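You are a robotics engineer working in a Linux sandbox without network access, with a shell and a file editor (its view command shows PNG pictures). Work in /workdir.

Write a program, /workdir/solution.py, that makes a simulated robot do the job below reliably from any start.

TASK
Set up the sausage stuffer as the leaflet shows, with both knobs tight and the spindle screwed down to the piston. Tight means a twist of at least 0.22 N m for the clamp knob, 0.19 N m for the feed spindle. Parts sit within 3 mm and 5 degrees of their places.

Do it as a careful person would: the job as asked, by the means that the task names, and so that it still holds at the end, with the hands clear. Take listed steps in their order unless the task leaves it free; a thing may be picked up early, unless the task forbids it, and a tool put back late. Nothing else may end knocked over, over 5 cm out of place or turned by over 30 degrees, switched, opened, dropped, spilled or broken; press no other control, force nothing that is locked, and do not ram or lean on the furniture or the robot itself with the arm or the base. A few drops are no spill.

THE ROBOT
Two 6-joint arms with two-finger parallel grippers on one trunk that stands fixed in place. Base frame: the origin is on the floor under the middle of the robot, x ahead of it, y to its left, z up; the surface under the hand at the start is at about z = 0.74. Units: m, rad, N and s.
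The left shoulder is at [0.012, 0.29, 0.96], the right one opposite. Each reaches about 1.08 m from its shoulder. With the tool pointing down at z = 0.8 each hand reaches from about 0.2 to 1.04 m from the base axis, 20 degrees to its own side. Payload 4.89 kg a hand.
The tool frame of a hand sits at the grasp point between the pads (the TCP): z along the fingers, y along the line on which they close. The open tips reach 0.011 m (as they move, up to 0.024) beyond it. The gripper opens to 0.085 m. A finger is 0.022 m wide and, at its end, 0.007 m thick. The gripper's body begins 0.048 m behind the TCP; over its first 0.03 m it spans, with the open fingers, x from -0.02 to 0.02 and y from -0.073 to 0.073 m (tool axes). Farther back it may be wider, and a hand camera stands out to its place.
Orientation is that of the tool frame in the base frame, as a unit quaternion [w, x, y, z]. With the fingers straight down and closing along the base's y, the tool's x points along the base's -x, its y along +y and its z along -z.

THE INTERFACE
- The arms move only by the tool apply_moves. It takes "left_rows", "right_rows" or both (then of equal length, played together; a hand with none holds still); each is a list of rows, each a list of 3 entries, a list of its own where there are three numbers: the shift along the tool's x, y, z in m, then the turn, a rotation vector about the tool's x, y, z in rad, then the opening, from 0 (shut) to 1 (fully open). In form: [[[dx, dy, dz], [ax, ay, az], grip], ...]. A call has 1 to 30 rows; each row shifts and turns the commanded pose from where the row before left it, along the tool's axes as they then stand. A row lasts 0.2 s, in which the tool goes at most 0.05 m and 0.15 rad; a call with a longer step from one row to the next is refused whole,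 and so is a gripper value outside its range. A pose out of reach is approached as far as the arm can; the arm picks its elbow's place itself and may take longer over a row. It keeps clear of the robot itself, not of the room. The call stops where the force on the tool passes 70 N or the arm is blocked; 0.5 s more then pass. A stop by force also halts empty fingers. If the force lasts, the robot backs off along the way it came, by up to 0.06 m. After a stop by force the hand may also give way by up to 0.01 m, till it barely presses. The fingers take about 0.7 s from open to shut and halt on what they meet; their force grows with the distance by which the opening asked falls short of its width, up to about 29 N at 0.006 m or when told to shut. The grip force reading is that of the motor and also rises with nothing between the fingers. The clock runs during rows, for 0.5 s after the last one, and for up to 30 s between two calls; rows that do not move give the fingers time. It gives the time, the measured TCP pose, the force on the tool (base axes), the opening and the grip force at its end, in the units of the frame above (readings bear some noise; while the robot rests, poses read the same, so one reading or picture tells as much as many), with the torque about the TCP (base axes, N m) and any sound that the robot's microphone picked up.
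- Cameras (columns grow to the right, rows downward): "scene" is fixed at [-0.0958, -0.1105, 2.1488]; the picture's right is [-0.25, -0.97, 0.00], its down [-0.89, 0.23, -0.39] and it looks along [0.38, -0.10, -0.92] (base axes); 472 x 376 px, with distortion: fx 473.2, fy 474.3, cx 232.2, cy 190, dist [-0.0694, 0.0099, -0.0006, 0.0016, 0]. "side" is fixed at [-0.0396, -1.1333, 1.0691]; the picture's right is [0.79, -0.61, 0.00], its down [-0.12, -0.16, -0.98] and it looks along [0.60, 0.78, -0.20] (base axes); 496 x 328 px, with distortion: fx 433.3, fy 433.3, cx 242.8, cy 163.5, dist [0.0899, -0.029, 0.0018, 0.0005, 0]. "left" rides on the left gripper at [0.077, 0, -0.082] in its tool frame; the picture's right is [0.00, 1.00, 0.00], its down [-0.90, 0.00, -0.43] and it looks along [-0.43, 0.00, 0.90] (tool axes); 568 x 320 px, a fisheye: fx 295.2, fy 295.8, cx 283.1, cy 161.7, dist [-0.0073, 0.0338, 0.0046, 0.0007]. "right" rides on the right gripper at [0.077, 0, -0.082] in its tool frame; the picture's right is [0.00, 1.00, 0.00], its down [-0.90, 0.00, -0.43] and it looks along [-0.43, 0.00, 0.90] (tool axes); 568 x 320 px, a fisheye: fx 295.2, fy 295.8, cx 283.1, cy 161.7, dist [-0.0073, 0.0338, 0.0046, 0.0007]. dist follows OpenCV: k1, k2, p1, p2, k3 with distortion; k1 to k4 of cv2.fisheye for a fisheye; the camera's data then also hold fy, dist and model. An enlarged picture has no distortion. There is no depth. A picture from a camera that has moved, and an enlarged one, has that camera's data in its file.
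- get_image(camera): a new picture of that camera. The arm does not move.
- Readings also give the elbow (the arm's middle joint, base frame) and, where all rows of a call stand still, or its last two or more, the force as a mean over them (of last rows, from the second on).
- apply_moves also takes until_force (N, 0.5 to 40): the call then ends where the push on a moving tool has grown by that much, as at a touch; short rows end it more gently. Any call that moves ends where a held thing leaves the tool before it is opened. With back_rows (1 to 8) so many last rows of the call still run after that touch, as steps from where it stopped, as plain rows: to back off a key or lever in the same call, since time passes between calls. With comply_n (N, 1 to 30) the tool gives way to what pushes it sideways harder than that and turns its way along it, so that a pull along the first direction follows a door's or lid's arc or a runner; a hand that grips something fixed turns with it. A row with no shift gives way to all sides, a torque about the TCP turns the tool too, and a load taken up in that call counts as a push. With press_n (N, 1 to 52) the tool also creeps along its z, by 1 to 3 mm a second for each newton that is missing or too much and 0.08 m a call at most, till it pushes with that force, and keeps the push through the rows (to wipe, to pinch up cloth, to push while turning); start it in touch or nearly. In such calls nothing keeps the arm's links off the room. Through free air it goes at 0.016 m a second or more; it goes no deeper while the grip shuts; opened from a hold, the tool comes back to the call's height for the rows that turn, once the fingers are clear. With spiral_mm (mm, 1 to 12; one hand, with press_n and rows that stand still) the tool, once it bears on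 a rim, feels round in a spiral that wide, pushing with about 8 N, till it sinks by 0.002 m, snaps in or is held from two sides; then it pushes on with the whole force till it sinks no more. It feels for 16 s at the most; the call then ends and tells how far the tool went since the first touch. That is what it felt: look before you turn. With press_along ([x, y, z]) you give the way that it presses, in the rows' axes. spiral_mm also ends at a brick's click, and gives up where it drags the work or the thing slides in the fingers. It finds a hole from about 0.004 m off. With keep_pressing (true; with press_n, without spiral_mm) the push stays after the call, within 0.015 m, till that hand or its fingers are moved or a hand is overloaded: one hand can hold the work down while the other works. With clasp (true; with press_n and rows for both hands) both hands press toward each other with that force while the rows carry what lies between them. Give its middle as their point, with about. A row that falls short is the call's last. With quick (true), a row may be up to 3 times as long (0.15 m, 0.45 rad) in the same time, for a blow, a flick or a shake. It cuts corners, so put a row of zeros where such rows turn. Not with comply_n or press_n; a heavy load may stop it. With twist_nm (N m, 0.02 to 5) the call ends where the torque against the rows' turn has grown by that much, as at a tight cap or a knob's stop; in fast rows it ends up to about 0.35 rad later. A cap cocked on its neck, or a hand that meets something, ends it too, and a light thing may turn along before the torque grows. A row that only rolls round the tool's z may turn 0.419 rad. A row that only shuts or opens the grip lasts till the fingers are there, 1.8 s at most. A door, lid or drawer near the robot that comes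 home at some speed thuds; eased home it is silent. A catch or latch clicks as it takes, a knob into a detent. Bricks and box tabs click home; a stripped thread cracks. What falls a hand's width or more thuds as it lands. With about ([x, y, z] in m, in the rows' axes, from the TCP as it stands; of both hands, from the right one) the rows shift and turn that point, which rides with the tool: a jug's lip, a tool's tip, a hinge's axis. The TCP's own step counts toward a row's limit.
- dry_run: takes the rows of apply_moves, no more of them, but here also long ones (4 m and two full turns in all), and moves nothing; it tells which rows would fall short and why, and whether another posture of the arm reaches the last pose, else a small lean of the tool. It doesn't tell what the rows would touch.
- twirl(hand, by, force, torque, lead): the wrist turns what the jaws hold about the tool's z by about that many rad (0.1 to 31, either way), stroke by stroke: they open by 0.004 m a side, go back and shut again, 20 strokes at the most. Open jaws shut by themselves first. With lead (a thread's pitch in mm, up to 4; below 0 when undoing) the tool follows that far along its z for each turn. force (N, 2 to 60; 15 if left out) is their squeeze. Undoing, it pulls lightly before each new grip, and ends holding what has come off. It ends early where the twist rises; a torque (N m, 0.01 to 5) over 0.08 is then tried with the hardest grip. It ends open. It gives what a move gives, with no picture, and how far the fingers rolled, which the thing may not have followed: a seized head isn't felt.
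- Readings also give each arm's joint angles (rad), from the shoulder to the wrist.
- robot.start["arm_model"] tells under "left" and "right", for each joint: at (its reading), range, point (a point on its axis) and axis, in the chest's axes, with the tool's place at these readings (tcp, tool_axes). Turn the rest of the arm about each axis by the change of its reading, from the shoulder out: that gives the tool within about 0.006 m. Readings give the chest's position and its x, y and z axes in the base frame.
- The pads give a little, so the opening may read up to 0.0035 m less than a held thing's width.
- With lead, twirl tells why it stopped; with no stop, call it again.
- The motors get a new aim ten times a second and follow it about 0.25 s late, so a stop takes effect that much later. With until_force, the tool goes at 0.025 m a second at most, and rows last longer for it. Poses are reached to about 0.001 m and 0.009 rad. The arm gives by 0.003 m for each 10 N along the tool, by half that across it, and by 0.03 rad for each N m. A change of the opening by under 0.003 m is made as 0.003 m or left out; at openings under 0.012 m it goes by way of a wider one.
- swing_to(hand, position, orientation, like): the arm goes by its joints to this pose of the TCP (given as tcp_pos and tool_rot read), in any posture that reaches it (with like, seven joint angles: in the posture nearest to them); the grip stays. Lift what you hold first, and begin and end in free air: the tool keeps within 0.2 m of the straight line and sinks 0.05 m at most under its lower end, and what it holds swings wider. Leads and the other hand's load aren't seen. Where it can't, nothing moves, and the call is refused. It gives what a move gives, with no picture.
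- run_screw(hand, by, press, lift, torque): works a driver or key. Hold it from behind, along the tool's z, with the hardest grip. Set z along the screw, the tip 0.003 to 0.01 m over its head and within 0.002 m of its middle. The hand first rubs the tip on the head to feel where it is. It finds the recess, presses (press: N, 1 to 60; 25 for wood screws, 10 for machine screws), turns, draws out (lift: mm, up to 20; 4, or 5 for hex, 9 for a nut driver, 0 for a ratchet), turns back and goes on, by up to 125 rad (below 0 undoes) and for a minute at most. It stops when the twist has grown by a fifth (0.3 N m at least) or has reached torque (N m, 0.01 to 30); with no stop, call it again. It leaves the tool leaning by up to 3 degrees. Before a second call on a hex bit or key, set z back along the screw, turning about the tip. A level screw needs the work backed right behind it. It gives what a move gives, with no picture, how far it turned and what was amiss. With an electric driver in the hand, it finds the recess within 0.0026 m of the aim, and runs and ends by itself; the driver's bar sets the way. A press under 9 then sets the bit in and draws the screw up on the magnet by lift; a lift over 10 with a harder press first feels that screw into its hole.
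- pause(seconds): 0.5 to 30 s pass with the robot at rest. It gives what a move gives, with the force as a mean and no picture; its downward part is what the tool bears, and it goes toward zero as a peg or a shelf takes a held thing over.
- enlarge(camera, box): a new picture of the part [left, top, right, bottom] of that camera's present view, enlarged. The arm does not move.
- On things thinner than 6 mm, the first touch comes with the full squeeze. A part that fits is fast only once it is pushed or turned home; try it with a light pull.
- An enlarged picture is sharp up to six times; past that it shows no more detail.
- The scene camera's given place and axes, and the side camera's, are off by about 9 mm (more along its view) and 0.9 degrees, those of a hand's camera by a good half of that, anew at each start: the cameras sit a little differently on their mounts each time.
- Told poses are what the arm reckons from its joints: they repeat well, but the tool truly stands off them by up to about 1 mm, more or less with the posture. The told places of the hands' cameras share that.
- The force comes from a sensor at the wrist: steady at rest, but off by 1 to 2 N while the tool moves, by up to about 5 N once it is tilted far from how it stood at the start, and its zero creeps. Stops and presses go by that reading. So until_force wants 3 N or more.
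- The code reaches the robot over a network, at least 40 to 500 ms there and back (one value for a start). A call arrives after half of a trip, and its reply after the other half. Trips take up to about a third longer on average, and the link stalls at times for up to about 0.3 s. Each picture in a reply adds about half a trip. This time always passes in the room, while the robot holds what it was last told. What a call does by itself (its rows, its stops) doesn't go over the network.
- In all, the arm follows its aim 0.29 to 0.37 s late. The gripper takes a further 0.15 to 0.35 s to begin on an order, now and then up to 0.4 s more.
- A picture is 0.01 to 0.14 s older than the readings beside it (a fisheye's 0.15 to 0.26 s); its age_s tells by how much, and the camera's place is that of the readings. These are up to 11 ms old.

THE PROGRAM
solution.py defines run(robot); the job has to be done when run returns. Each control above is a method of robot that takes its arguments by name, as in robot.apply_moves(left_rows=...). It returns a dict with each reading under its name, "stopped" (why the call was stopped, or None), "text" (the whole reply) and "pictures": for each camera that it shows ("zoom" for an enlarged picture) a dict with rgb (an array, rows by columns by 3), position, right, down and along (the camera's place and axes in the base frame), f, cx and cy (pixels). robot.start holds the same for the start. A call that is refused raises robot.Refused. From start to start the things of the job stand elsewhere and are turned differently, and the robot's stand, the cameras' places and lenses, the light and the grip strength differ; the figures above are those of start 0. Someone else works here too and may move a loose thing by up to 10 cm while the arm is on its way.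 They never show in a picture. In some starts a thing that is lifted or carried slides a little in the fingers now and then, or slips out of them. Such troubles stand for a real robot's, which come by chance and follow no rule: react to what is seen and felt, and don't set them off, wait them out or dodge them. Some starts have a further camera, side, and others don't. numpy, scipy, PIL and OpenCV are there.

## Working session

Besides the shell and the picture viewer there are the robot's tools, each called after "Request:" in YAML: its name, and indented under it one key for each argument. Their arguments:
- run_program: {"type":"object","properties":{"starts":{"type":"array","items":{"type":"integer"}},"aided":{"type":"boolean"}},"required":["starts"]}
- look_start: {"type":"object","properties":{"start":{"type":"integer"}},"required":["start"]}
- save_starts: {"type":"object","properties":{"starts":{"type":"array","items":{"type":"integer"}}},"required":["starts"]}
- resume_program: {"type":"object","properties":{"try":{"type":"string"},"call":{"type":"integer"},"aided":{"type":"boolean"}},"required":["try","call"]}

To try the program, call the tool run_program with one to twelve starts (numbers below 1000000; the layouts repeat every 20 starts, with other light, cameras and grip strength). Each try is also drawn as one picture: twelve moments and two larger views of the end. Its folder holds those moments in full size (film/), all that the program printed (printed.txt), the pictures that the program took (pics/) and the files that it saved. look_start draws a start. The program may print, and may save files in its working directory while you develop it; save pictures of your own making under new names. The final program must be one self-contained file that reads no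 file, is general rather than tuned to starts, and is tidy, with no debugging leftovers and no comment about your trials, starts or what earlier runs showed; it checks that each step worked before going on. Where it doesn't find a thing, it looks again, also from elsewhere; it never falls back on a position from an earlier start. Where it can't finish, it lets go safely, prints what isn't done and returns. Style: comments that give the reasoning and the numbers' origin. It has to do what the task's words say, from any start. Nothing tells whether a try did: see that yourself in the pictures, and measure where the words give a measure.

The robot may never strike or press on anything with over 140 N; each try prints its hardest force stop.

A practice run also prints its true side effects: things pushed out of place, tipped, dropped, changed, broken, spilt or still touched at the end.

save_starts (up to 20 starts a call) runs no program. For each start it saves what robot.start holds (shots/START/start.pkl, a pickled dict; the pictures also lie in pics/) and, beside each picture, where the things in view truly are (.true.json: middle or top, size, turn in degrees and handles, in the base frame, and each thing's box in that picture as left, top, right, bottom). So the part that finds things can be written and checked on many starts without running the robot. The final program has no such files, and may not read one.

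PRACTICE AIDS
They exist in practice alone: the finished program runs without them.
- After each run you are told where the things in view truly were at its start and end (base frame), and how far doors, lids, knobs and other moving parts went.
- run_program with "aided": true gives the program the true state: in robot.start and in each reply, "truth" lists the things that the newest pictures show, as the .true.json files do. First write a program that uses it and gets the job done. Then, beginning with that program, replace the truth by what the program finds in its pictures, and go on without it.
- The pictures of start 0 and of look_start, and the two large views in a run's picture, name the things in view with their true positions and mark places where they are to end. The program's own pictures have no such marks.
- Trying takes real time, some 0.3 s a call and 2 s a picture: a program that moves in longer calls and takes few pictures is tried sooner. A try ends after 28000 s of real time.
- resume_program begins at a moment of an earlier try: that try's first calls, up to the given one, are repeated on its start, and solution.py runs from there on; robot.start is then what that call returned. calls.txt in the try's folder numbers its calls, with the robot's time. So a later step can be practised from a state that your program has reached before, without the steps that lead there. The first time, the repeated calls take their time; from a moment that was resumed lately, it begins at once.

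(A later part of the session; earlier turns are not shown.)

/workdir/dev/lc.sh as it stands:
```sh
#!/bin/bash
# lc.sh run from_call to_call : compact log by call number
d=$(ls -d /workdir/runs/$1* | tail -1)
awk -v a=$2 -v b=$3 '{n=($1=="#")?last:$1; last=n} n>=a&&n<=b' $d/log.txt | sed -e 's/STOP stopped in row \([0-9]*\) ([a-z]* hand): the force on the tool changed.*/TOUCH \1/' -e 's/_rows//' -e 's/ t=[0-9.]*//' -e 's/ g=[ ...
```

Request:
run_program:
  starts: [152,153,154,155,156,157,158,159,160,161,162,163]

```text
start 152: the program ran to its end; ended at 972 s after 429 calls; force stops 0; side effects: none; picture: runs/052_start152/film.png
truly, at the start (base frame, m): stuffer frame middle [0.708, 0.141, 0.834], turned -91.0 degrees; stuffing horn middle [0.724, -0.228, 0.753], turned 21.0 degrees; filled barrel middle [0.727, 0.334, 0.79], turned 153.0 degrees; piston middle [0.602, 0.478, 0.756], turned -145.0 degrees; bridge middle [0.464, 0.262, 0.747], turned 80.0 degrees; clamp knob middle [0.502, -0.226, 0.75], turned 38.0 degrees; clamp knob middle [0.644, -0.025, 0.75], turned 3.0 degrees; feed spindle middle [0.453, 0.051, 0.752], turned -68.0 degrees; drying board middle [0.55, -0.12, 0.759], turned -90.0 degrees; leaflet middle [0.9, -0.224, 0.873], turned -83.0 degrees
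truly, at the end (base frame, m): stuffer frame middle [0.708, 0.141, 0.834], turned -91.0 degrees; stuffing horn middle [0.587, 0.143, 0.774], turned -91.0 degrees; filled barrel middle [0.713, 0.14, 0.842], turned 101.0 degrees; piston middle [0.714, 0.141, 0.88], turned 144.0 degrees; bridge middle [0.713, 0.141, 0.909], turned -91.0 degrees; clamp knob middle [0.714, 0.211, 0.926], turned -176.0 degrees; clamp knob middle [0.712, 0.071, 0.926], turned 134.0 degrees; feed spindle middle [0.713, 0.141, 0.951], turned -2.0 degrees

start 153: the program ran to its end; ended at 1095 s after 472 calls; force stops 0; side effects: none; picture: runs/052_start153/film.png
truly, at the start (base frame, m): stuffer frame middle [0.783, -0.002, 0.834], turned 178.0 degrees; stuffing horn middle [0.525, -0.09, 0.753], turned -173.0 degrees; filled barrel middle [0.686, 0.159, 0.79], turned 10.0 degrees; piston middle [0.859, 0.195, 0.756], turned -109.0 degrees; bridge middle [0.556, 0.108, 0.747], turned 73.0 degrees; clamp knob middle [0.618, -0.113, 0.75], turned 47.0 degrees; clamp knob middle [0.589, -0.415, 0.75], turned 150.0 degrees; feed spindle middle [0.753, -0.269, 0.752], turned -2.0 degrees; drying board middle [0.613, -0.292, 0.759], turned -75.0 degrees; leaflet middle [0.924, -0.398, 0.873], turned -90.0 degrees
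truly, at the end (base frame, m): stuffer frame middle [0.761, 0.008, 0.834], turned -178.0 degrees; stuffing horn middle [0.757, 0.129, 0.774], turned -178.0 degrees; filled barrel middle [0.762, 0.003, 0.842], turned 72.0 degrees; piston middle [0.761, 0.003, 0.88], turned -127.0 degrees; bridge middle [0.762, 0.004, 0.909], turned -177.0 degrees; clamp knob middle [0.691, 0.0, 0.926], turned -173.0 degrees; clamp knob middle [0.831, 0.006, 0.926], turned -59.0 degrees; feed spindle middle [0.762, 0.004, 0.951], turned -10.0 degrees

start 154: the program ran to its end; ended at 765 s after 416 calls; force stops 0; side effects: none; picture: runs/052_start154/film.png
truly, at the start (base frame, m): stuffer frame middle [0.67, -0.022, 0.834], turned 26.0 degrees; stuffing horn middle [0.571, -0.243, 0.758], turned -27.0 degrees; filled barrel middle [0.894, 0.223, 0.79], turned -152.0 degrees; piston middle [0.639, 0.408, 0.756], turned 130.0 degrees; bridge middle [0.719, 0.191, 0.747], turned 0.0 degrees; clamp knob middle [0.537, -0.376, 0.75], turned -101.0 degrees; clamp knob middle [0.656, -0.362, 0.75], turned -93.0 degrees; feed spindle middle [0.74, -0.336, 0.752], turned 88.0 degrees; drying board middle [0.638, -0.21, 0.759], turned -91.0 degrees; leaflet middle [1.006, -0.391, 0.873], turned -86.0 degrees
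truly, at the end (base frame, m): stuffer frame middle [0.67, -0.022, 0.834], turned 26.0 degrees; stuffing horn middle [0.722, -0.131, 0.774], turned 116.0 degrees; filled barrel middle [0.893, 0.135, 0.783], turned -155.0 degrees; piston middle [0.639, 0.408, 0.756], turned 130.0 degrees; bridge middle [0.719, 0.191, 0.747], turned 0.0 degrees; clamp knob middle [0.537, -0.376, 0.75], turned -101.0 degrees; clamp knob middle [0.656, -0.362, 0.75], turned -93.0 degrees; feed spindle middle [0.74, -0.336, 0.752], turned 88.0 degrees
57 Try 1: the horn slipped out of the right hand.
108 Try 1: the barrel slipped out of the left hand.
150 Try 2: the barrel is nowhere to be seen.
210 Try 3: the barrel is nowhere to be seen.
232 Try 4: the barrel is nowhere to be seen.
270 Try 5: the barrel is nowhere to be seen.
292 Try 6: the barrel is nowhere to be seen.
330 Try 7: the barrel is nowhere to be seen.
352 Try 8: the barrel is nowhere to be seen.
390 Try 9: the barrel is nowhere to be seen.
412 Try 10: the barrel is nowhere to be seen.
412 Giving up, since ten tries have failed. Not done: fitting the barrel, fitting the piston, fitting the bridge, screwing the first knob tight, screwing the second knob tight, screwing the spindle tight, checking the result.

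start 155: the program ran to its end; ended at 940 s after 429 calls; force stops 0; side effects: none; picture: runs/052_start155/film.png
truly, at the start (base frame, m): stuffer frame middle [0.684, 0.009, 0.834], turned 106.0 degrees; stuffing horn middle [0.585, -0.336, 0.753], turned -92.0 degrees; filled barrel middle [0.524, 0.253, 0.79], turned -105.0 degrees; piston middle [0.685, 0.389, 0.756], turned -68.0 degrees; bridge middle [0.689, 0.251, 0.747], turned 27.0 degrees; clamp knob middle [0.793, -0.201, 0.75], turned -94.0 degrees; clamp knob middle [0.555, -0.272, 0.75], turned -14.0 degrees; feed spindle middle [0.766, -0.312, 0.752], turned -96.0 degrees; drying board middle [0.65, -0.17, 0.759], turned -90.0 degrees
truly, at the end (base frame, m): stuffer frame middle [0.684, 0.009, 0.834], turned 106.0 degrees; stuffing horn middle [0.801, 0.042, 0.774], turned 106.0 degrees; filled barrel middle [0.68, 0.007, 0.842], turned -119.0 degrees; piston middle [0.679, 0.007, 0.88], turned -102.0 degrees; bridge middle [0.68, 0.007, 0.909], turned -74.0 degrees; clamp knob middle [0.66, 0.074, 0.926], turned 37.0 degrees; clamp knob middle [0.699, -0.06, 0.926], turned 127.0 degrees; feed spindle middle [0.68, 0.007, 0.951], turned -26.0 degrees

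start 156: the program ran to its end; ended at 953 s after 430 calls; force stops 0; side effects: none; picture: runs/052_start156/film.png
truly, at the start (base frame, m): stuffer frame middle [0.641, 0.018, 0.834], turned 41.0 degrees; stuffing horn middle [0.626, -0.386, 0.753], turned 89.0 degrees; filled barrel middle [0.835, -0.007, 0.79], turned 100.0 degrees; piston middle [0.818, 0.238, 0.756], turned 5.0 degrees; bridge middle [0.67, 0.339, 0.747], turned 90.0 degrees; clamp knob middle [0.886, -0.222, 0.75], turned 79.0 degrees; clamp knob middle [0.767, -0.383, 0.75], turned -116.0 degrees; feed spindle middle [0.635, -0.3, 0.755], turned 23.0 degrees; drying board middle [0.7, -0.22, 0.759], turned -90.0 degrees; leaflet middle [1.074, -0.34, 0.873], turned -84.0 degrees
truly, at the end (base frame, m): stuffer frame middle [0.641, 0.018, 0.834], turned 41.0 degrees; stuffing horn middle [0.72, -0.074, 0.774], turned 41.0 degrees; filled barrel middle [0.638, 0.022, 0.842], turned 121.0 degrees; piston middle [0.638, 0.022, 0.88], turned -14.0 degrees; bridge middle [0.638, 0.021, 0.909], turned 41.0 degrees; clamp knob middle [0.691, 0.067, 0.926], turned -132.0 degrees; clamp knob middle [0.585, -0.024, 0.926], turned 43.0 degrees; feed spindle middle [0.638, 0.021, 0.951], turned -8.0 degrees
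84 Try 1: the barrel was moved.

start 157: the program ran to its end; ended at 908 s after 421 calls; force stops 0; side effects: none; picture: runs/052_start157/film.png
truly, at the start (base frame, m): stuffer frame middle [0.644, -0.012, 0.834], turned 176.0 degrees; stuffing horn middle [0.458, -0.282, 0.766], turned 88.0 degrees; filled barrel middle [0.479, 0.199, 0.79], turned -96.0 degrees; piston middle [0.626, 0.273, 0.756], turned -76.0 degrees; bridge middle [0.432, -0.078, 0.747], turned 66.0 degrees; clamp knob middle [0.549, -0.387, 0.75], turned 21.0 degrees; clamp knob middle [0.667, -0.379, 0.75], turned 114.0 degrees; feed spindle middle [0.649, -0.236, 0.756], turned -134.0 degrees; drying board middle [0.533, -0.265, 0.759], turned -81.0 degrees; leaflet middle [0.926, -0.291, 0.873], turned -95.0 degrees
truly, at the end (base frame, m): stuffer frame middle [0.643, -0.012, 0.834], turned 176.0 degrees; stuffing horn middle [0.652, 0.109, 0.774], turned 176.0 degrees; filled barrel middle [0.643, -0.017, 0.842], turned -99.0 degrees; piston middle [0.643, -0.017, 0.88], turned -100.0 degrees; bridge middle [0.644, -0.017, 0.909], turned -4.0 degrees; clamp knob middle [0.713, -0.022, 0.926], turned 180.0 degrees; clamp knob middle [0.573, -0.012, 0.926], turned -91.0 degrees; feed spindle middle [0.644, -0.017, 0.951], turned -11.0 degrees

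start 158: the program ran to its end; ended at 974 s after 450 calls; force stops 0; side effects: none; picture: runs/052_start158/film.png
truly, at the start (base frame, m): stuffer frame middle [0.574, 0.022, 0.834], turned 176.0 degrees; stuffing horn middle [0.373, 0.052, 0.753], turned -146.0 degrees; filled barrel middle [0.562, 0.249, 0.79], turned 96.0 degrees; piston middle [0.484, 0.497, 0.756], turned -87.0 degrees; bridge middle [0.397, 0.23, 0.747], turned -44.0 degrees; clamp knob middle [0.33, -0.283, 0.75], turned -9.0 degrees; clamp knob middle [0.384, -0.055, 0.75], turned 134.0 degrees; feed spindle middle [0.579, -0.176, 0.755], turned -76.0 degrees; drying board middle [0.427, -0.193, 0.759], turned -91.0 degrees; leaflet middle [0.9, -0.198, 0.873], turned -86.0 degrees
truly, at the end (base frame, m): stuffer frame middle [0.574, 0.022, 0.834], turned 176.0 degrees; stuffing horn middle [0.582, 0.142, 0.774], turned 176.0 degrees; filled barrel middle [0.574, 0.017, 0.842], turned 74.0 degrees; piston middle [0.574, 0.017, 0.88], turned -131.0 degrees; bridge middle [0.574, 0.017, 0.909], turned -3.0 degrees; clamp knob middle [0.644, 0.012, 0.926], turned 92.0 degrees; clamp knob middle [0.504, 0.021, 0.926], turned -88.0 degrees; feed spindle middle [0.574, 0.017, 0.951], turned -10.0 degrees
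130 Try 1: the piston was moved.

start 159: the program ran to its end; ended at 905 s after 442 calls; force stops 0; side effects: none; picture: runs/052_start159/film.png
truly, at the start (base frame, m): stuffer frame middle [0.462, 0.011, 0.834], turned -165.0 degrees; stuffing horn middle [0.699, -0.052, 0.753], turned -141.0 degrees; filled barrel middle [0.675, 0.137, 0.79], turned 89.0 degrees; piston middle [0.761, 0.326, 0.756], turned -90.0 degrees; bridge middle [0.475, 0.454, 0.747], turned 111.0 degrees; clamp knob middle [0.57, -0.272, 0.75], turned 6.0 degrees; clamp knob middle [0.718, -0.199, 0.75], turned 12.0 degrees; feed spindle middle [0.526, -0.373, 0.752], turned 94.0 degrees; drying board middle [0.55, -0.17, 0.759], turned -90.0 degrees; leaflet middle [0.891, -0.29, 0.873], turned -94.0 degrees
truly, at the end (base frame, m): stuffer frame middle [0.462, 0.011, 0.834], turned -165.0 degrees; stuffing horn middle [0.432, 0.128, 0.774], turned -165.0 degrees; filled barrel middle [0.464, 0.006, 0.842], turned 63.0 degrees; piston middle [0.464, 0.006, 0.88], turned -116.0 degrees; bridge middle [0.463, 0.006, 0.909], turned 15.0 degrees; clamp knob middle [0.396, -0.011, 0.926], turned 159.0 degrees; clamp knob middle [0.531, 0.024, 0.926], turned 175.0 degrees; feed spindle middle [0.463, 0.006, 0.951], turned -14.0 degrees
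115 Try 1: the piston was moved.

start 160: the program ran to its end; ended at 1039 s after 434 calls; force stops 0; side effects: none; picture: runs/052_start160/film.png
truly, at the start (base frame, m): stuffer frame middle [0.484, -0.242, 0.834], turned 177.0 degrees; stuffing horn middle [0.328, -0.534, 0.753], turned -136.0 degrees; filled barrel middle [0.449, -0.044, 0.79], turned -145.0 degrees; piston middle [0.674, -0.023, 0.756], turned 47.0 degrees; bridge middle [0.417, 0.116, 0.747], turned 37.0 degrees; clamp knob middle [0.48, -0.534, 0.75], turned 2.0 degrees; clamp knob middle [0.318, -0.238, 0.75], turned -114.0 degrees; feed spindle middle [0.35, -0.424, 0.766], turned -168.0 degrees; drying board middle [0.436, -0.427, 0.759], turned -97.0 degrees; leaflet middle [0.74, -0.588, 0.873], turned -92.0 degrees
truly, at the end (base frame, m): stuffer frame middle [0.484, -0.242, 0.834], turned 177.0 degrees; stuffing horn middle [0.49, -0.121, 0.774], turned 177.0 degrees; filled barrel middle [0.485, -0.247, 0.842], turned 90.0 degrees; piston middle [0.484, -0.248, 0.88], turned 24.0 degrees; bridge middle [0.483, -0.247, 0.909], turned -4.0 degrees; clamp knob middle [0.554, -0.251, 0.926], turned 160.0 degrees; clamp knob middle [0.414, -0.243, 0.926], turned 25.0 degrees; feed spindle middle [0.483, -0.247, 0.951], turned -49.0 degrees

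start 161: the program ran to its end; ended at 924 s after 425 calls; force stops 0; side effects: none; picture: runs/052_start161/film.png
truly, at the start (base frame, m): stuffer frame middle [0.608, 0.093, 0.834], turned 167.0 degrees; stuffing horn middle [0.409, -0.116, 0.757], turned 38.0 degrees; filled barrel middle [0.407, 0.009, 0.79], turned -92.0 degrees; piston middle [0.543, 0.388, 0.756], turned -89.0 degrees; bridge middle [0.393, 0.251, 0.747], turned -112.0 degrees; clamp knob middle [0.666, -0.345, 0.75], turned 65.0 degrees; clamp knob middle [0.636, -0.069, 0.75], turned 67.0 degrees; feed spindle middle [0.388, -0.388, 0.752], turned 63.0 degrees; drying board middle [0.5, -0.17, 0.759], turned -90.0 degrees; leaflet middle [0.877, -0.233, 0.873], turned -85.0 degrees
truly, at the end (base frame, m): stuffer frame middle [0.608, 0.093, 0.834], turned 167.0 degrees; stuffing horn middle [0.636, 0.211, 0.774], turned 167.0 degrees; filled barrel middle [0.607, 0.088, 0.842], turned -85.0 degrees; piston middle [0.608, 0.089, 0.88], turned -123.0 degrees; bridge middle [0.607, 0.089, 0.909], turned 167.0 degrees; clamp knob middle [0.539, 0.105, 0.926], turned -118.0 degrees; clamp knob middle [0.675, 0.072, 0.926], turned -121.0 degrees; feed spindle middle [0.607, 0.089, 0.951], turned -2.0 degrees

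start 162: the program ran to its end; ended at 967 s after 459 calls; force stops 0; side effects: none; picture: runs/052_start162/film.png
truly, at the start (base frame, m): stuffer frame middle [0.611, 0.13, 0.834], turned -8.0 degrees; stuffing horn middle [0.448, -0.008, 0.753], turned -86.0 degrees; filled barrel middle [0.791, 0.251, 0.79], turned -71.0 degrees; piston middle [0.724, 0.482, 0.756], turned 35.0 degrees; bridge middle [0.583, 0.359, 0.747], turned 115.0 degrees; clamp knob middle [0.615, -0.02, 0.75], turned 70.0 degrees; clamp knob middle [0.643, -0.249, 0.75], turned -114.0 degrees; feed spindle middle [0.71, -0.095, 0.755], turned 24.0 degrees; drying board middle [0.6, -0.12, 0.759], turned -90.0 degrees
truly, at the end (base frame, m): stuffer frame middle [0.611, 0.13, 0.834], turned -8.0 degrees; stuffing horn middle [0.594, 0.01, 0.774], turned -8.0 degrees; filled barrel middle [0.613, 0.135, 0.842], turned -79.0 degrees; piston middle [0.612, 0.134, 0.88], turned 6.0 degrees; bridge middle [0.612, 0.135, 0.909], turned 172.0 degrees; clamp knob middle [0.681, 0.125, 0.926], turned -48.0 degrees; clamp knob middle [0.543, 0.144, 0.926], turned 63.0 degrees; feed spindle middle [0.612, 0.135, 0.951], turned 0.0 degrees

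start 163: the program ran to its end; ended at 1429 s after 715 calls; force stops 0; side effects: none; picture: runs/052_start163/film.png
truly, at the start (base frame, m): stuffer frame middle [0.619, 0.063, 0.834], turned -91.0 degrees; stuffing horn middle [0.595, -0.279, 0.762], turned -115.0 degrees; filled barrel middle [0.454, -0.06, 0.79], turned 44.0 degrees; piston middle [0.456, 0.079, 0.756], turned 144.0 degrees; bridge middle [0.75, 0.007, 0.747], turned -93.0 degrees; clamp knob middle [0.412, -0.305, 0.75], turned 9.0 degrees; clamp knob middle [0.757, -0.252, 0.75], turned 68.0 degrees; feed spindle middle [0.61, -0.09, 0.752], turned -121.0 degrees; drying board middle [0.598, -0.269, 0.759], turned -97.0 degrees; leaflet middle [0.997, -0.321, 0.873], turned -89.0 degrees
truly, at the end (base frame, m): stuffer frame middle [0.62, 0.064, 0.834], turned -91.0 degrees; stuffing horn middle [0.499, 0.067, 0.774], turned -91.0 degrees; filled barrel middle [0.625, 0.064, 0.842], turned 55.0 degrees; piston middle [0.625, 0.063, 0.88], turned 132.0 degrees; bridge middle [0.625, 0.064, 0.909], turned -92.0 degrees; clamp knob middle [0.623, -0.006, 0.926], turned -133.0 degrees; clamp knob middle [0.626, 0.133, 0.926], turned -131.0 degrees; feed spindle middle [0.625, 0.064, 0.951], turned -23.0 degrees
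153 Try 1: the piston slipped out of the left hand.
234 Try 1: the thread of the knob has not taken.
306 Try 2: the knob does not go into its place.
422 Try 3: the knob does not go into its place.
```

```bash
cd /workdir; W=150 dev/lc.sh 052_start154 94 116; python dev/tw.py 052 | cut -c1-50; sed -n '/^def horn_shape/,/^SHAPES/p' src/b1_models.py | head -30
```

```text
95 mv right=26 p=[0.4182,-0.601,1.1975] F=[-0.06,-0.22,-0.13] M=[-0.01,0.06,0.03] gap=0.0299 q6=-0.815  
97 mv left=19 p=[0.8942,0.2241,0.9506] F=[0.29,0.26,0.27] M=[-0.05,0.08,0.01] gap=0.0853 q6=-0.154  
   # fit 98 check 1.0 d [0.33, -0.09, -0.67, 0.01, -0.02, 0.0]
100 mv left=7 p=[0.8868,0.1827,0.8915] F=[0.11,0.34,0.31] M=[-0.09,0.06,0.01] gap=0.0853 q6=-0.054  
   # fit 101 check 0.99 d [-0.23, -0.26, -0.09, 0.04, -0.02, 0.0]
   # fit 101 check 1.0 d [0.5, 0.21, -0.34, 0.0, -0.14, 0.0]
102 mv left=5 p=[0.887,0.1826,0.882] F=[0.33,0.33,0.29] M=[-0.03,0.08,0.01] gap=0.0245 q6=-0.056  
103 mv left=13 until_force=6 p=[0.8877,0.1824,0.8424] F=[0.4,0.3,1.0] M=[-0.04,0.05,0.02] gap=0.0245 q6=-0.056  
104 mv left=3 p=[0.8875,0.1825,0.8424] F=[-0.33,0.45,0.62] M=[-0.07,-0.02,0.05] gap=0.0041 q6=-0.045  
105 mv left=9 p=[0.8878,0.1821,0.8914] F=[0.23,0.39,-6.23] M=[-0.29,0.1,0.0] gap=0.0044 q6=-0.045  
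   # fit 106 measure_hold 0.77 d [-0.73, -0.06, 0.9, 0.55, -0.02, 0.02]
   # fit 106 measure_hold 0.77 d [0.08, -0.11, -0.64, 0.39, -0.16, -0.05]
108 mv left=28 p=[0.8851,0.179,1.0404] F=[-0.1,-0.1,-0.1] M=[0.01,0.01,0.0] gap=0.0 q6=-0.04 STOP stopped in row 8 (left hand): the held thing left th
   # PRINT Try 1: the barrel slipped out of the left hand.
110 mv left=8 p=[0.8925,0.2188,0.9502] F=[0.22,0.04,0.45] M=[-0.01,0.03,0.01] gap=0.0853 q6=-0.157  
   # fit 111 check 0.0 d [0.0, 0.0, 0.0, 0.0, 0.0, 0.0]
113 mv left=9 p=[0.818,0.2366,1.0805] F=[0.51,0.32,-0.45] M=[-0.04,0.05,-0.01] gap=0.0853 q6=-0.178  
116 mv left=16 p=[0.4203,0.3638,1.1998] F=[-0.07,0.07,0.03] M=[-0.03,0.02,0.02] gap=0.0853 q6=-0.229  
052_start152 0.43(11) 0.42(8) 0.29(7) | low 423ins
052_start153 0.36(12) 0.49(8) 0.26(7) | low 308mea
052_start154  | low 60check:0.0 111check:0.0 133ch
052_start155 0.51(14) 0.42(13) 0.27(7) | low 129me
052_start156 0.36(10) 0.51(12) 0.26(6) | low 81che
052_start157 0.45(13) 0.50(11) 0.27(7) | low 415in
052_start158 0.37(11) 0.41(11) 0.26(6) | low 127ch
052_start159 0.45(9) 0.43(16) 0.25(6) | low 112che
052_start160 0.44(13) 0.35(12) 0.27(7) | low 135me
052_start161 0.36(9) 0.47(12) 0.27(6) | low 128mea
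052_start162 0.41(8) 0.39(11) 0.30(9) | low 271mea
052_start163 0.43(9) 0.42(10) 0.29(7) | low 73chec
def horn_shape():
    """Origin in the middle of the flange's back, z toward the tip."""
    flange = [(sx * a, sy * b, z) for sx in (-1, 1) for sy in (-1, 1)
              for a, b in ((18, 15), (15, 18)) for z in (0, 3.6)]
    return [Solid(flange, "white"), lathe([(11.7, 3.6), (8.5, 53)], "white"), lathe([(8.5, 53), (8.05, 112)], "white")]


def spindle_shape(screw, handle_look="steel"):
    """Origin at the screw's tip, z toward the hub, x along the handle."""
    bar = rings([(3.4, 0)], 16)[:, :2]
    return [lathe([(13.5, 84.3), (14.5, 85.3), (14.5, 106), (12.8, 107.8)], "black"), screw,
            *(Solid([(side * x, y, 97.2 + z) for x in (13.5, 50) for y, z in bar], handle_look) for side in (-1, 1))]


# From the side the thread mirrors the table and only its core shows. From above its crests make the outline.
# In the hand the polished handle is so near the camera that its uncertain edges would outweigh the screw's tip.
SPINDLE_FROM_SIDE = spindle_shape(lathe([(4.6, 0.6), (4.6, 84.3)], "steel", 24))
SPINDLE_FROM_ABOVE = spindle_shape(lathe([(6.8, 3), (6.8, 84.3)], "thread", 24))
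SPINDLE_IN_HAND = spindle_shape(SPINDLE_FROM_ABOVE[1], None)

# The other parts have their origins in the middle of their undersides.
SHAPES = {
```

View /workdir/runs/052_start154/film.png

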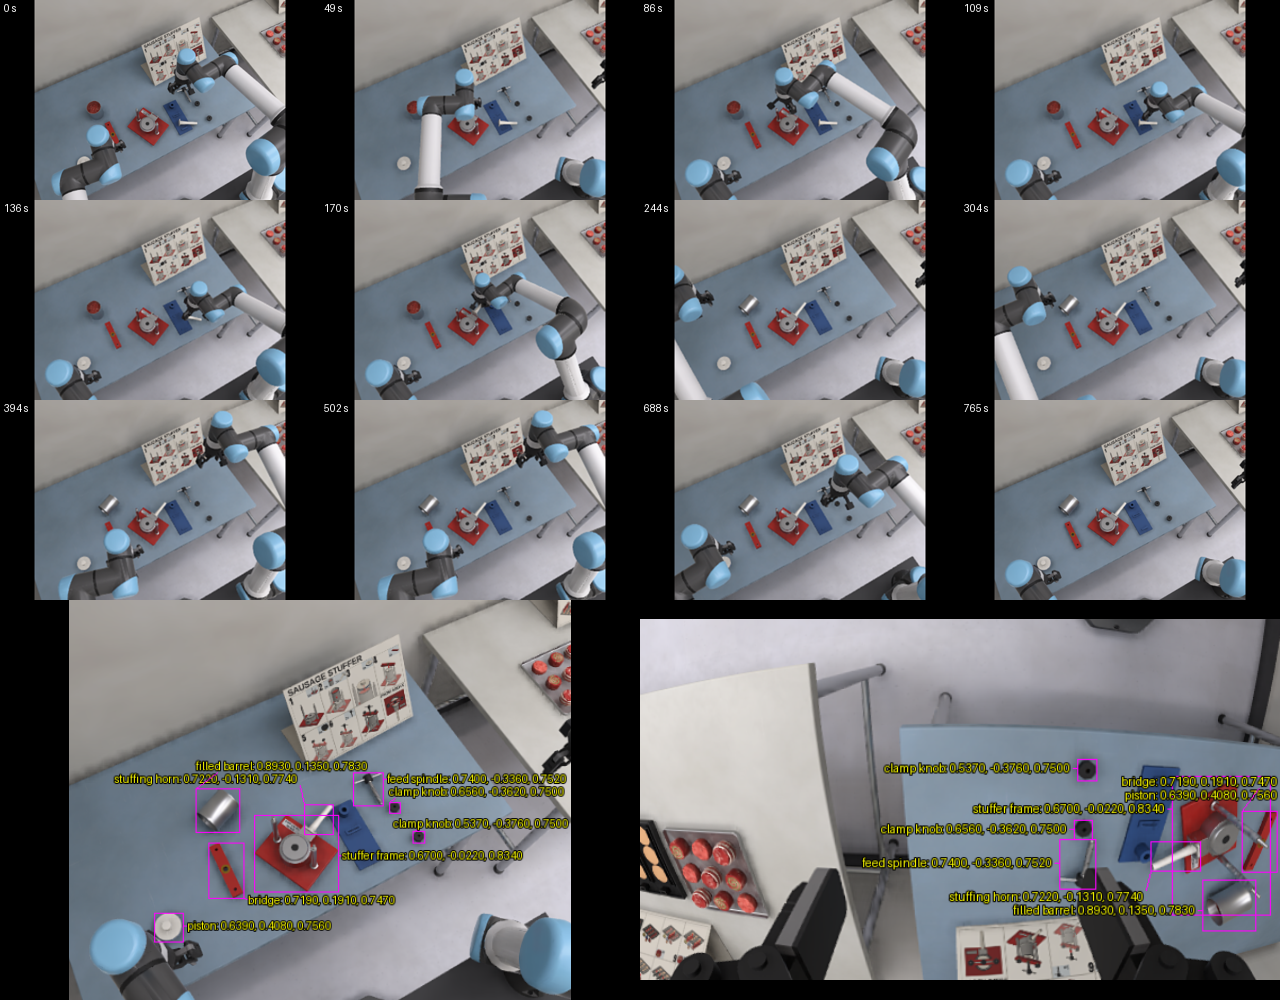

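```bash
cd /workdir && W=125 dev/lc.sh 052_start163 206 252 | sed -e 's/ M=\[[^]]*\]//' ; echo ...; W=125 dev/lc.sh 052_start163 253 440 | grep "until_force\|PRINT" | sed -e 's/ M=\[[^]]*\]//' | cut -c1-115
```

```text
207 pause seconds=0.5 p=[0.4211,-0.6,1.1993] F=[0.08,-0.92,-0.25] gap=0.0161 q6=-0.808  
   # CHECKPOINT 5 207
   # STEP screwing the first knob tight
209 mv left=18 p=[0.4199,0.4432,1.2007] F=[-0.04,-0.27,0.34] gap=0.0456 q6=-0.447  
211 mv right=16 p=[0.4145,-0.3038,0.91] F=[0.24,-1.0,0.11] gap=0.0852 q6=-0.365  
   # fit 212 check 1.0 d [-1.59, 0.33, -0.84, -0.0, -0.0, 1.88]
214 mv right=9 p=[0.4132,-0.3039,0.8198] F=[0.25,-0.82,0.18] gap=0.0852 q6=0.18  
   # fit 215 check 0.99 d [-0.95, -0.44, -1.12, 0.0, -0.0, -0.02]
   # fit 215 check 0.76 d [0.14, 0.08, -1.12, 0.01, -0.0, 0.49]
216 mv right=5 p=[0.4126,-0.3049,0.8094] F=[0.53,-0.65,0.5] gap=0.0521 q6=0.187  
217 mv right=13 until_force=6 p=[0.4134,-0.305,0.769] F=[0.3,-1.0,0.4] gap=0.0521 q6=0.187  
218 mv right=3 p=[0.4134,-0.305,0.7691] F=[0.18,-0.55,0.49] gap=0.0312 q6=0.183  
219 mv right=9 p=[0.4134,-0.3046,0.8191] F=[0.1,-0.6,-0.79] gap=0.0312 q6=0.183  
221 mv right=30 p=[0.5875,-0.0532,0.9799] F=[-0.1,-1.1,-0.6] gap=0.0312 q6=-2.178  
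222 mv right=8 p=[0.6206,-0.0056,0.9685] F=[0.08,-0.92,-0.18] gap=0.0307 q6=-2.665  
   # fit 223 measure_hold 0.41 d [-6.48, -0.13, -4.4, 0.23, 4.54, 0.15]
   # fit 223 measure_hold 0.51 d [0.77, -0.27, -1.43, -0.01, 1.29, 0.05]
   # fit 224 sight_frame 0.84 d [-1.69, 1.62, 0.28, -0.0, 0.01, 0.12]
225 mv right=7 p=[0.6283,-0.0053,0.9532] F=[0.37,-1.1,-0.01] gap=0.0307 q6=-2.693  
226 mv right=11 until_force=4 p=[0.6284,-0.0052,0.9485] F=[0.4,-0.9,-0.4] gap=0.0307 q6=-2.693  
227 mv right=9 until_force=4 p=[0.6283,-0.0052,0.9418] F=[0.3,-1.1,0.8] gap=0.0307 q6=-2.704 TOUCH 8
   # fit 228 measure_hold 0.54 d [5.02, 0.02, -6.75, -0.06, -7.74, 0.03]
   # fit 228 measure_hold 0.54 d [0.06, 0.02, -0.46, -0.08, 0.92, 0.01]
229 mv right=1 p=[0.6284,-0.0053,0.9418] F=[0.6,-0.8,2.8] gap=0.0307 q6=-2.707  
230 mv right=30 twist_nm=0.1 p=[0.6217,-0.0025,0.9422] F=[-1.4,-1.6,2.9] gap=0.0307 q6=1.492  
231 mv right=12 twist_nm=0.1 p=[0.6276,-0.0025,0.9418] F=[0.0,-1.3,2.8] gap=0.0307 q6=2.978  
232 mv right=13 until_force=6.98 p=[0.628,-0.0026,0.9471] F=[-0.1,-0.3,-0.5] gap=0.0307 q6=2.978  
233 mv right=30 p=[0.6244,-0.009,0.9468] F=[-0.2,-0.9,-0.5] gap=0.0307 q6=-1.234  
234 mv right=12 p=[0.6286,-0.0052,0.9474] F=[0.5,-1.1,-0.8] gap=0.0307 q6=-2.731  
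   # PRINT Try 1: the thread of the knob has not taken.
236 mv right=9 p=[0.6283,-0.0051,0.9635] F=[0.65,-0.73,-0.39] gap=0.0307 q6=-2.7  
   # fit 237 measure_hold 0.65 d [4.99, 0.03, -7.25, -0.06, -5.92, 0.0]
   # fit 237 measure_hold 0.65 d [0.13, 0.01, -0.1, -0.09, -0.37, 0.02]
   # fit 238 sight_frame 0.89 d [0.28, -0.14, -0.11, 0.0, -0.0, 0.07]
239 mv right=7 p=[0.6237,-0.0047,0.9464] F=[0.18,-0.79,-0.06] gap=0.0307 q6=-2.676  
240 mv right=8 p=[0.6237,-0.0057,0.9459] F=[0.26,-0.53,-0.09] gap=0.0307 q6=-2.677  
241 mv right=12 p=[0.6233,-0.0049,0.9468] F=[0.12,-0.59,0.14] gap=0.0307 q6=-2.676  
242 mv right=8 p=[0.6235,-0.0057,0.9466] F=[0.37,-0.43,-0.37] gap=0.0307 q6=-2.676  
243 mv right=8 p=[0.6235,-0.0057,0.9463] F=[0.3,-0.8,0.13] gap=0.0307 q6=-2.676  
244 mv right=12 until_force=4 p=[0.6233,-0.0057,0.9423] F=[0.2,-1.0,0.7] gap=0.0307 q6=-2.676 TOUCH 12
   # fit 245 measure_hold 0.73 d [0.07, 0.02, -0.09, -0.03, 0.18, -0.02]
   # fit 245 measure_hold 0.73 d [0.02, 0.01, -0.03, -0.06, 0.07, -0.03]
246 mv right=8 p=[0.623,-0.0058,0.9554] F=[0.41,-0.64,-0.88] gap=0.0307 q6=-2.676  
   # fit 247 measure_hold 0.92 d [0.01, -0.0, -0.02, -0.03, 0.28, 0.01]
   # fit 247 measure_hold 0.92 d [0.01, -0.01, -0.01, -0.09, 0.03, -0.0]
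   # fit 248 sight_frame 0.9 d [0.15, -0.13, 0.13, -0.01, 0.0, -0.05]
249 mv right=3 p=[0.6233,-0.0048,0.9462] F=[0.28,-0.47,-0.15] gap=0.0307 q6=-2.677  
250 mv right=8 p=[0.6244,-0.0049,0.9459] F=[0.51,-0.79,0.03] gap=0.0307 q6=-2.677  
251 mv right=12 p=[0.624,-0.006,0.9469] F=[0.02,-0.64,-0.16] gap=0.0307 q6=-2.683  
252 mv right=8 p=[0.624,-0.0049,0.9464] F=[0.51,-0.41,-0.24] gap=0.0307 q6=-2.681  
...
254 mv right=12 until_force=4 p=[0.6241,-0.0055,0.9422] F=[0.2,-0.7,0.6] gap=0.0307 q6=-2.677 TOUCH 12
264 mv right=12 until_force=4 p=[0.622,-0.0054,0.9404] F=[-0.2,-0.4,0.2] gap=0.0307 q6=-2.677  
265 mv right=9 until_force=4 p=[0.622,-0.0054,0.9401] F=[0.2,-0.2,1.2] gap=0.0307 q6=-2.677 TOUCH 4
273 mv right=12 until_force=4 p=[0.6224,-0.0063,0.9416] F=[-0.7,0.0,2.5] gap=0.0307 q6=-2.681  
274 mv right=9 until_force=4 p=[0.6223,-0.0063,0.9415] F=[0.1,0.1,0.8] gap=0.0307 q6=-2.679 TOUCH 2
280 mv right=12 until_force=4 p=[0.6232,-0.0043,0.9422] F=[0.2,-0.3,0.8] gap=0.0307 q6=-2.676 TOUCH 12
286 mv right=12 until_force=4 p=[0.6256,-0.0056,0.9423] F=[0.0,-0.6,0.6] gap=0.0307 q6=-2.672 TOUCH 12
292 mv right=12 until_force=4 p=[0.6209,-0.0053,0.9403] F=[0.9,-0.6,0.5] gap=0.0307 q6=-2.679 TOUCH 12
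298 mv right=12 until_force=4 p=[0.6229,-0.0075,0.9423] F=[0.0,-0.9,0.7] gap=0.0307 q6=-2.683 TOUCH 12
304 mv right=12 until_force=4 p=[0.6228,-0.0038,0.9423] F=[-0.2,-0.4,0.5] gap=0.0307 q6=-2.669 TOUCH 12
   # PRINT Try 2: the knob does not go into its place.
310 mv right=21 until_force=4 p=[0.7488,-0.0794,0.7644] F=[0.2,-0.7,1.0] gap=0.0307 q6=-2.829 TOUCH 12
337 mv right=13 until_force=6 p=[0.7364,-0.0778,0.7702] F=[0.0,-0.7,0.7] gap=0.0511 q6=0.311  
350 mv right=12 until_force=4 p=[0.622,-0.0048,0.9572] F=[0.1,-0.4,0.3] gap=0.0312 q6=-2.662 TOUCH 10
360 mv right=12 until_force=4 p=[0.6184,-0.0049,0.956] F=[-0.3,-0.1,0.9] gap=0.0312 q6=-2.641 TOUCH 10
370 mv right=11 until_force=4 p=[0.6141,-0.0051,0.9555] F=[-0.8,-0.5,0.8] gap=0.0312 q6=-2.632 TOUCH 10
378 mv right=12 until_force=4 p=[0.6158,-0.0065,0.955] F=[-1.1,-0.5,1.0] gap=0.0312 q6=-2.635 TOUCH 11
384 mv right=12 until_force=4 p=[0.6185,-0.0046,0.9567] F=[-0.8,-0.6,-0.4] gap=0.0312 q6=-2.644  
385 mv right=9 until_force=4 p=[0.6185,-0.0046,0.9567] F=[-0.9,-0.4,0.4] gap=0.0312 q6=-2.644 TOUCH 4
395 mv right=12 until_force=4 p=[0.6201,-0.0057,0.9562] F=[-0.4,-0.5,1.4] gap=0.0312 q6=-2.635 TOUCH 12
405 mv right=12 until_force=4 p=[0.6145,-0.0055,0.9561] F=[-0.8,-0.4,0.9] gap=0.0312 q6=-2.637 TOUCH 11
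411 mv right=11 until_force=4 p=[0.6166,-0.0077,0.9563] F=[-0.7,-0.4,1.1] gap=0.0312 q6=-2.642 TOUCH 9
420 mv right=12 until_force=4 p=[0.6169,-0.003,0.9562] F=[-0.8,-0.5,1.1] gap=0.0312 q6=-2.625 TOUCH 12
   # PRINT Try 3: the knob does not go into its place.
427 mv right=21 until_force=4 p=[0.451,-0.0273,0.767] F=[0.1,-1.5,0.0] gap=0.0312 q6=2.011 TOUCH 17
437 mv right=13 until_force=6 p=[0.454,-0.0318,0.7692] F=[0.4,-0.6,-0.4] gap=0.0511 q6=-0.215  
```

```bash
cd /workdir && W=125 dev/lc.sh 052_start163 338 384 | grep "fit .* measure_hold\|sight_fr" | awk 'NR%3!=2' | cut -c6-90 | head -16; cat dev/ov.py; python dev/ov.py 052_start163:223,247,274,343,353,373; ls runs/052_start163/ov | grep "^3[4-7]" | tr '\n' ' '
```

```text
fit 343 measure_hold 0.79 d [2.12, 0.04, -0.64, -0.11, -7.1, 0.07]
fit 344 sight_frame 0.89 d [-0.28, 0.04, -0.07, -0.0, 0.0, -0.01]
fit 351 measure_hold 0.75 d [2.77, -0.01, 0.58, 0.02, -9.14, -0.0]
fit 353 measure_hold 0.9 d [1.52, 0.0, -0.49, -0.0, -3.83, -0.08]
fit 353 measure_hold 0.9 d [0.2, 0.0, -0.04, -0.0, -0.56, -0.1]
fit 361 measure_hold 0.76 d [-0.78, -0.03, 0.42, 0.09, 3.63, 0.09]
fit 361 measure_hold 0.74 d [0.83, 0.01, -0.32, 0.12, -1.96, 0.11]
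fit 363 measure_hold 0.88 d [1.27, 0.07, -0.36, 0.06, -4.62, 0.03]
fit 364 sight_frame 0.86 d [0.64, -0.32, 0.3, -0.0, 0.01, -0.01]
fit 371 measure_hold 0.73 d [0.6, 0.03, -0.32, 0.32, -1.07, -0.03]
fit 373 measure_hold 0.93 d [-1.11, 0.06, 1.47, -0.19, -1.46, 0.14]
fit 374 sight_frame 0.88 d [-0.03, 0.06, 0.03, 0.0, 0.0, -0.01]
fit 379 measure_hold 0.79 d [-2.08, 0.03, 0.44, -0.14, 5.51, 0.04]
fit 381 measure_hold 0.92 d [-2.5, -0.06, 1.88, 0.11, 5.34, -0.23]
fit 381 measure_hold 0.91 d [0.05, -0.09, 0.04, -0.06, -0.28, -0.17]
"""ov.py run:n,n,n ... -> /tmp/a.png"""
import sys,glob
from PIL import Image
fs=[]
for a in sys.argv[1:]:
    r,ns=a.split(':')
    for n in ns.split(','): fs+=sorted(glob.glob(f'/workdir/runs/{r}/ov/{int(n):03d}_*'))[-1:]
S=400; ims=[Image.open(f) for f in fs]; ims=[i.resize((int(i.width*S/max(i.size)),int(i.height*S/max(i.size))),Image.LANCZOS) for i in ims]
c=min(4,len(ims)); W=Image.new('RGB',(S*c,S*((len(ims)+c-1)//c)))
for k,i in enumerate(ims): W.paste(i,(k%c*S,k//c*S))
W.save('/tmp/a.png')
343_measure_hold.jpg 344_sight_frame.jpg 351_measure_hold.jpg 353_measure_hold.jpg 354_sight_frame.jpg 361_measure_hold.jpg 363_measure_hold.jpg 364_sight_frame.jpg 371_measure_hold.jpg 373_measure_hold.jpg 374_sight_frame.jpg 379_measure_hold.jpg 
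```

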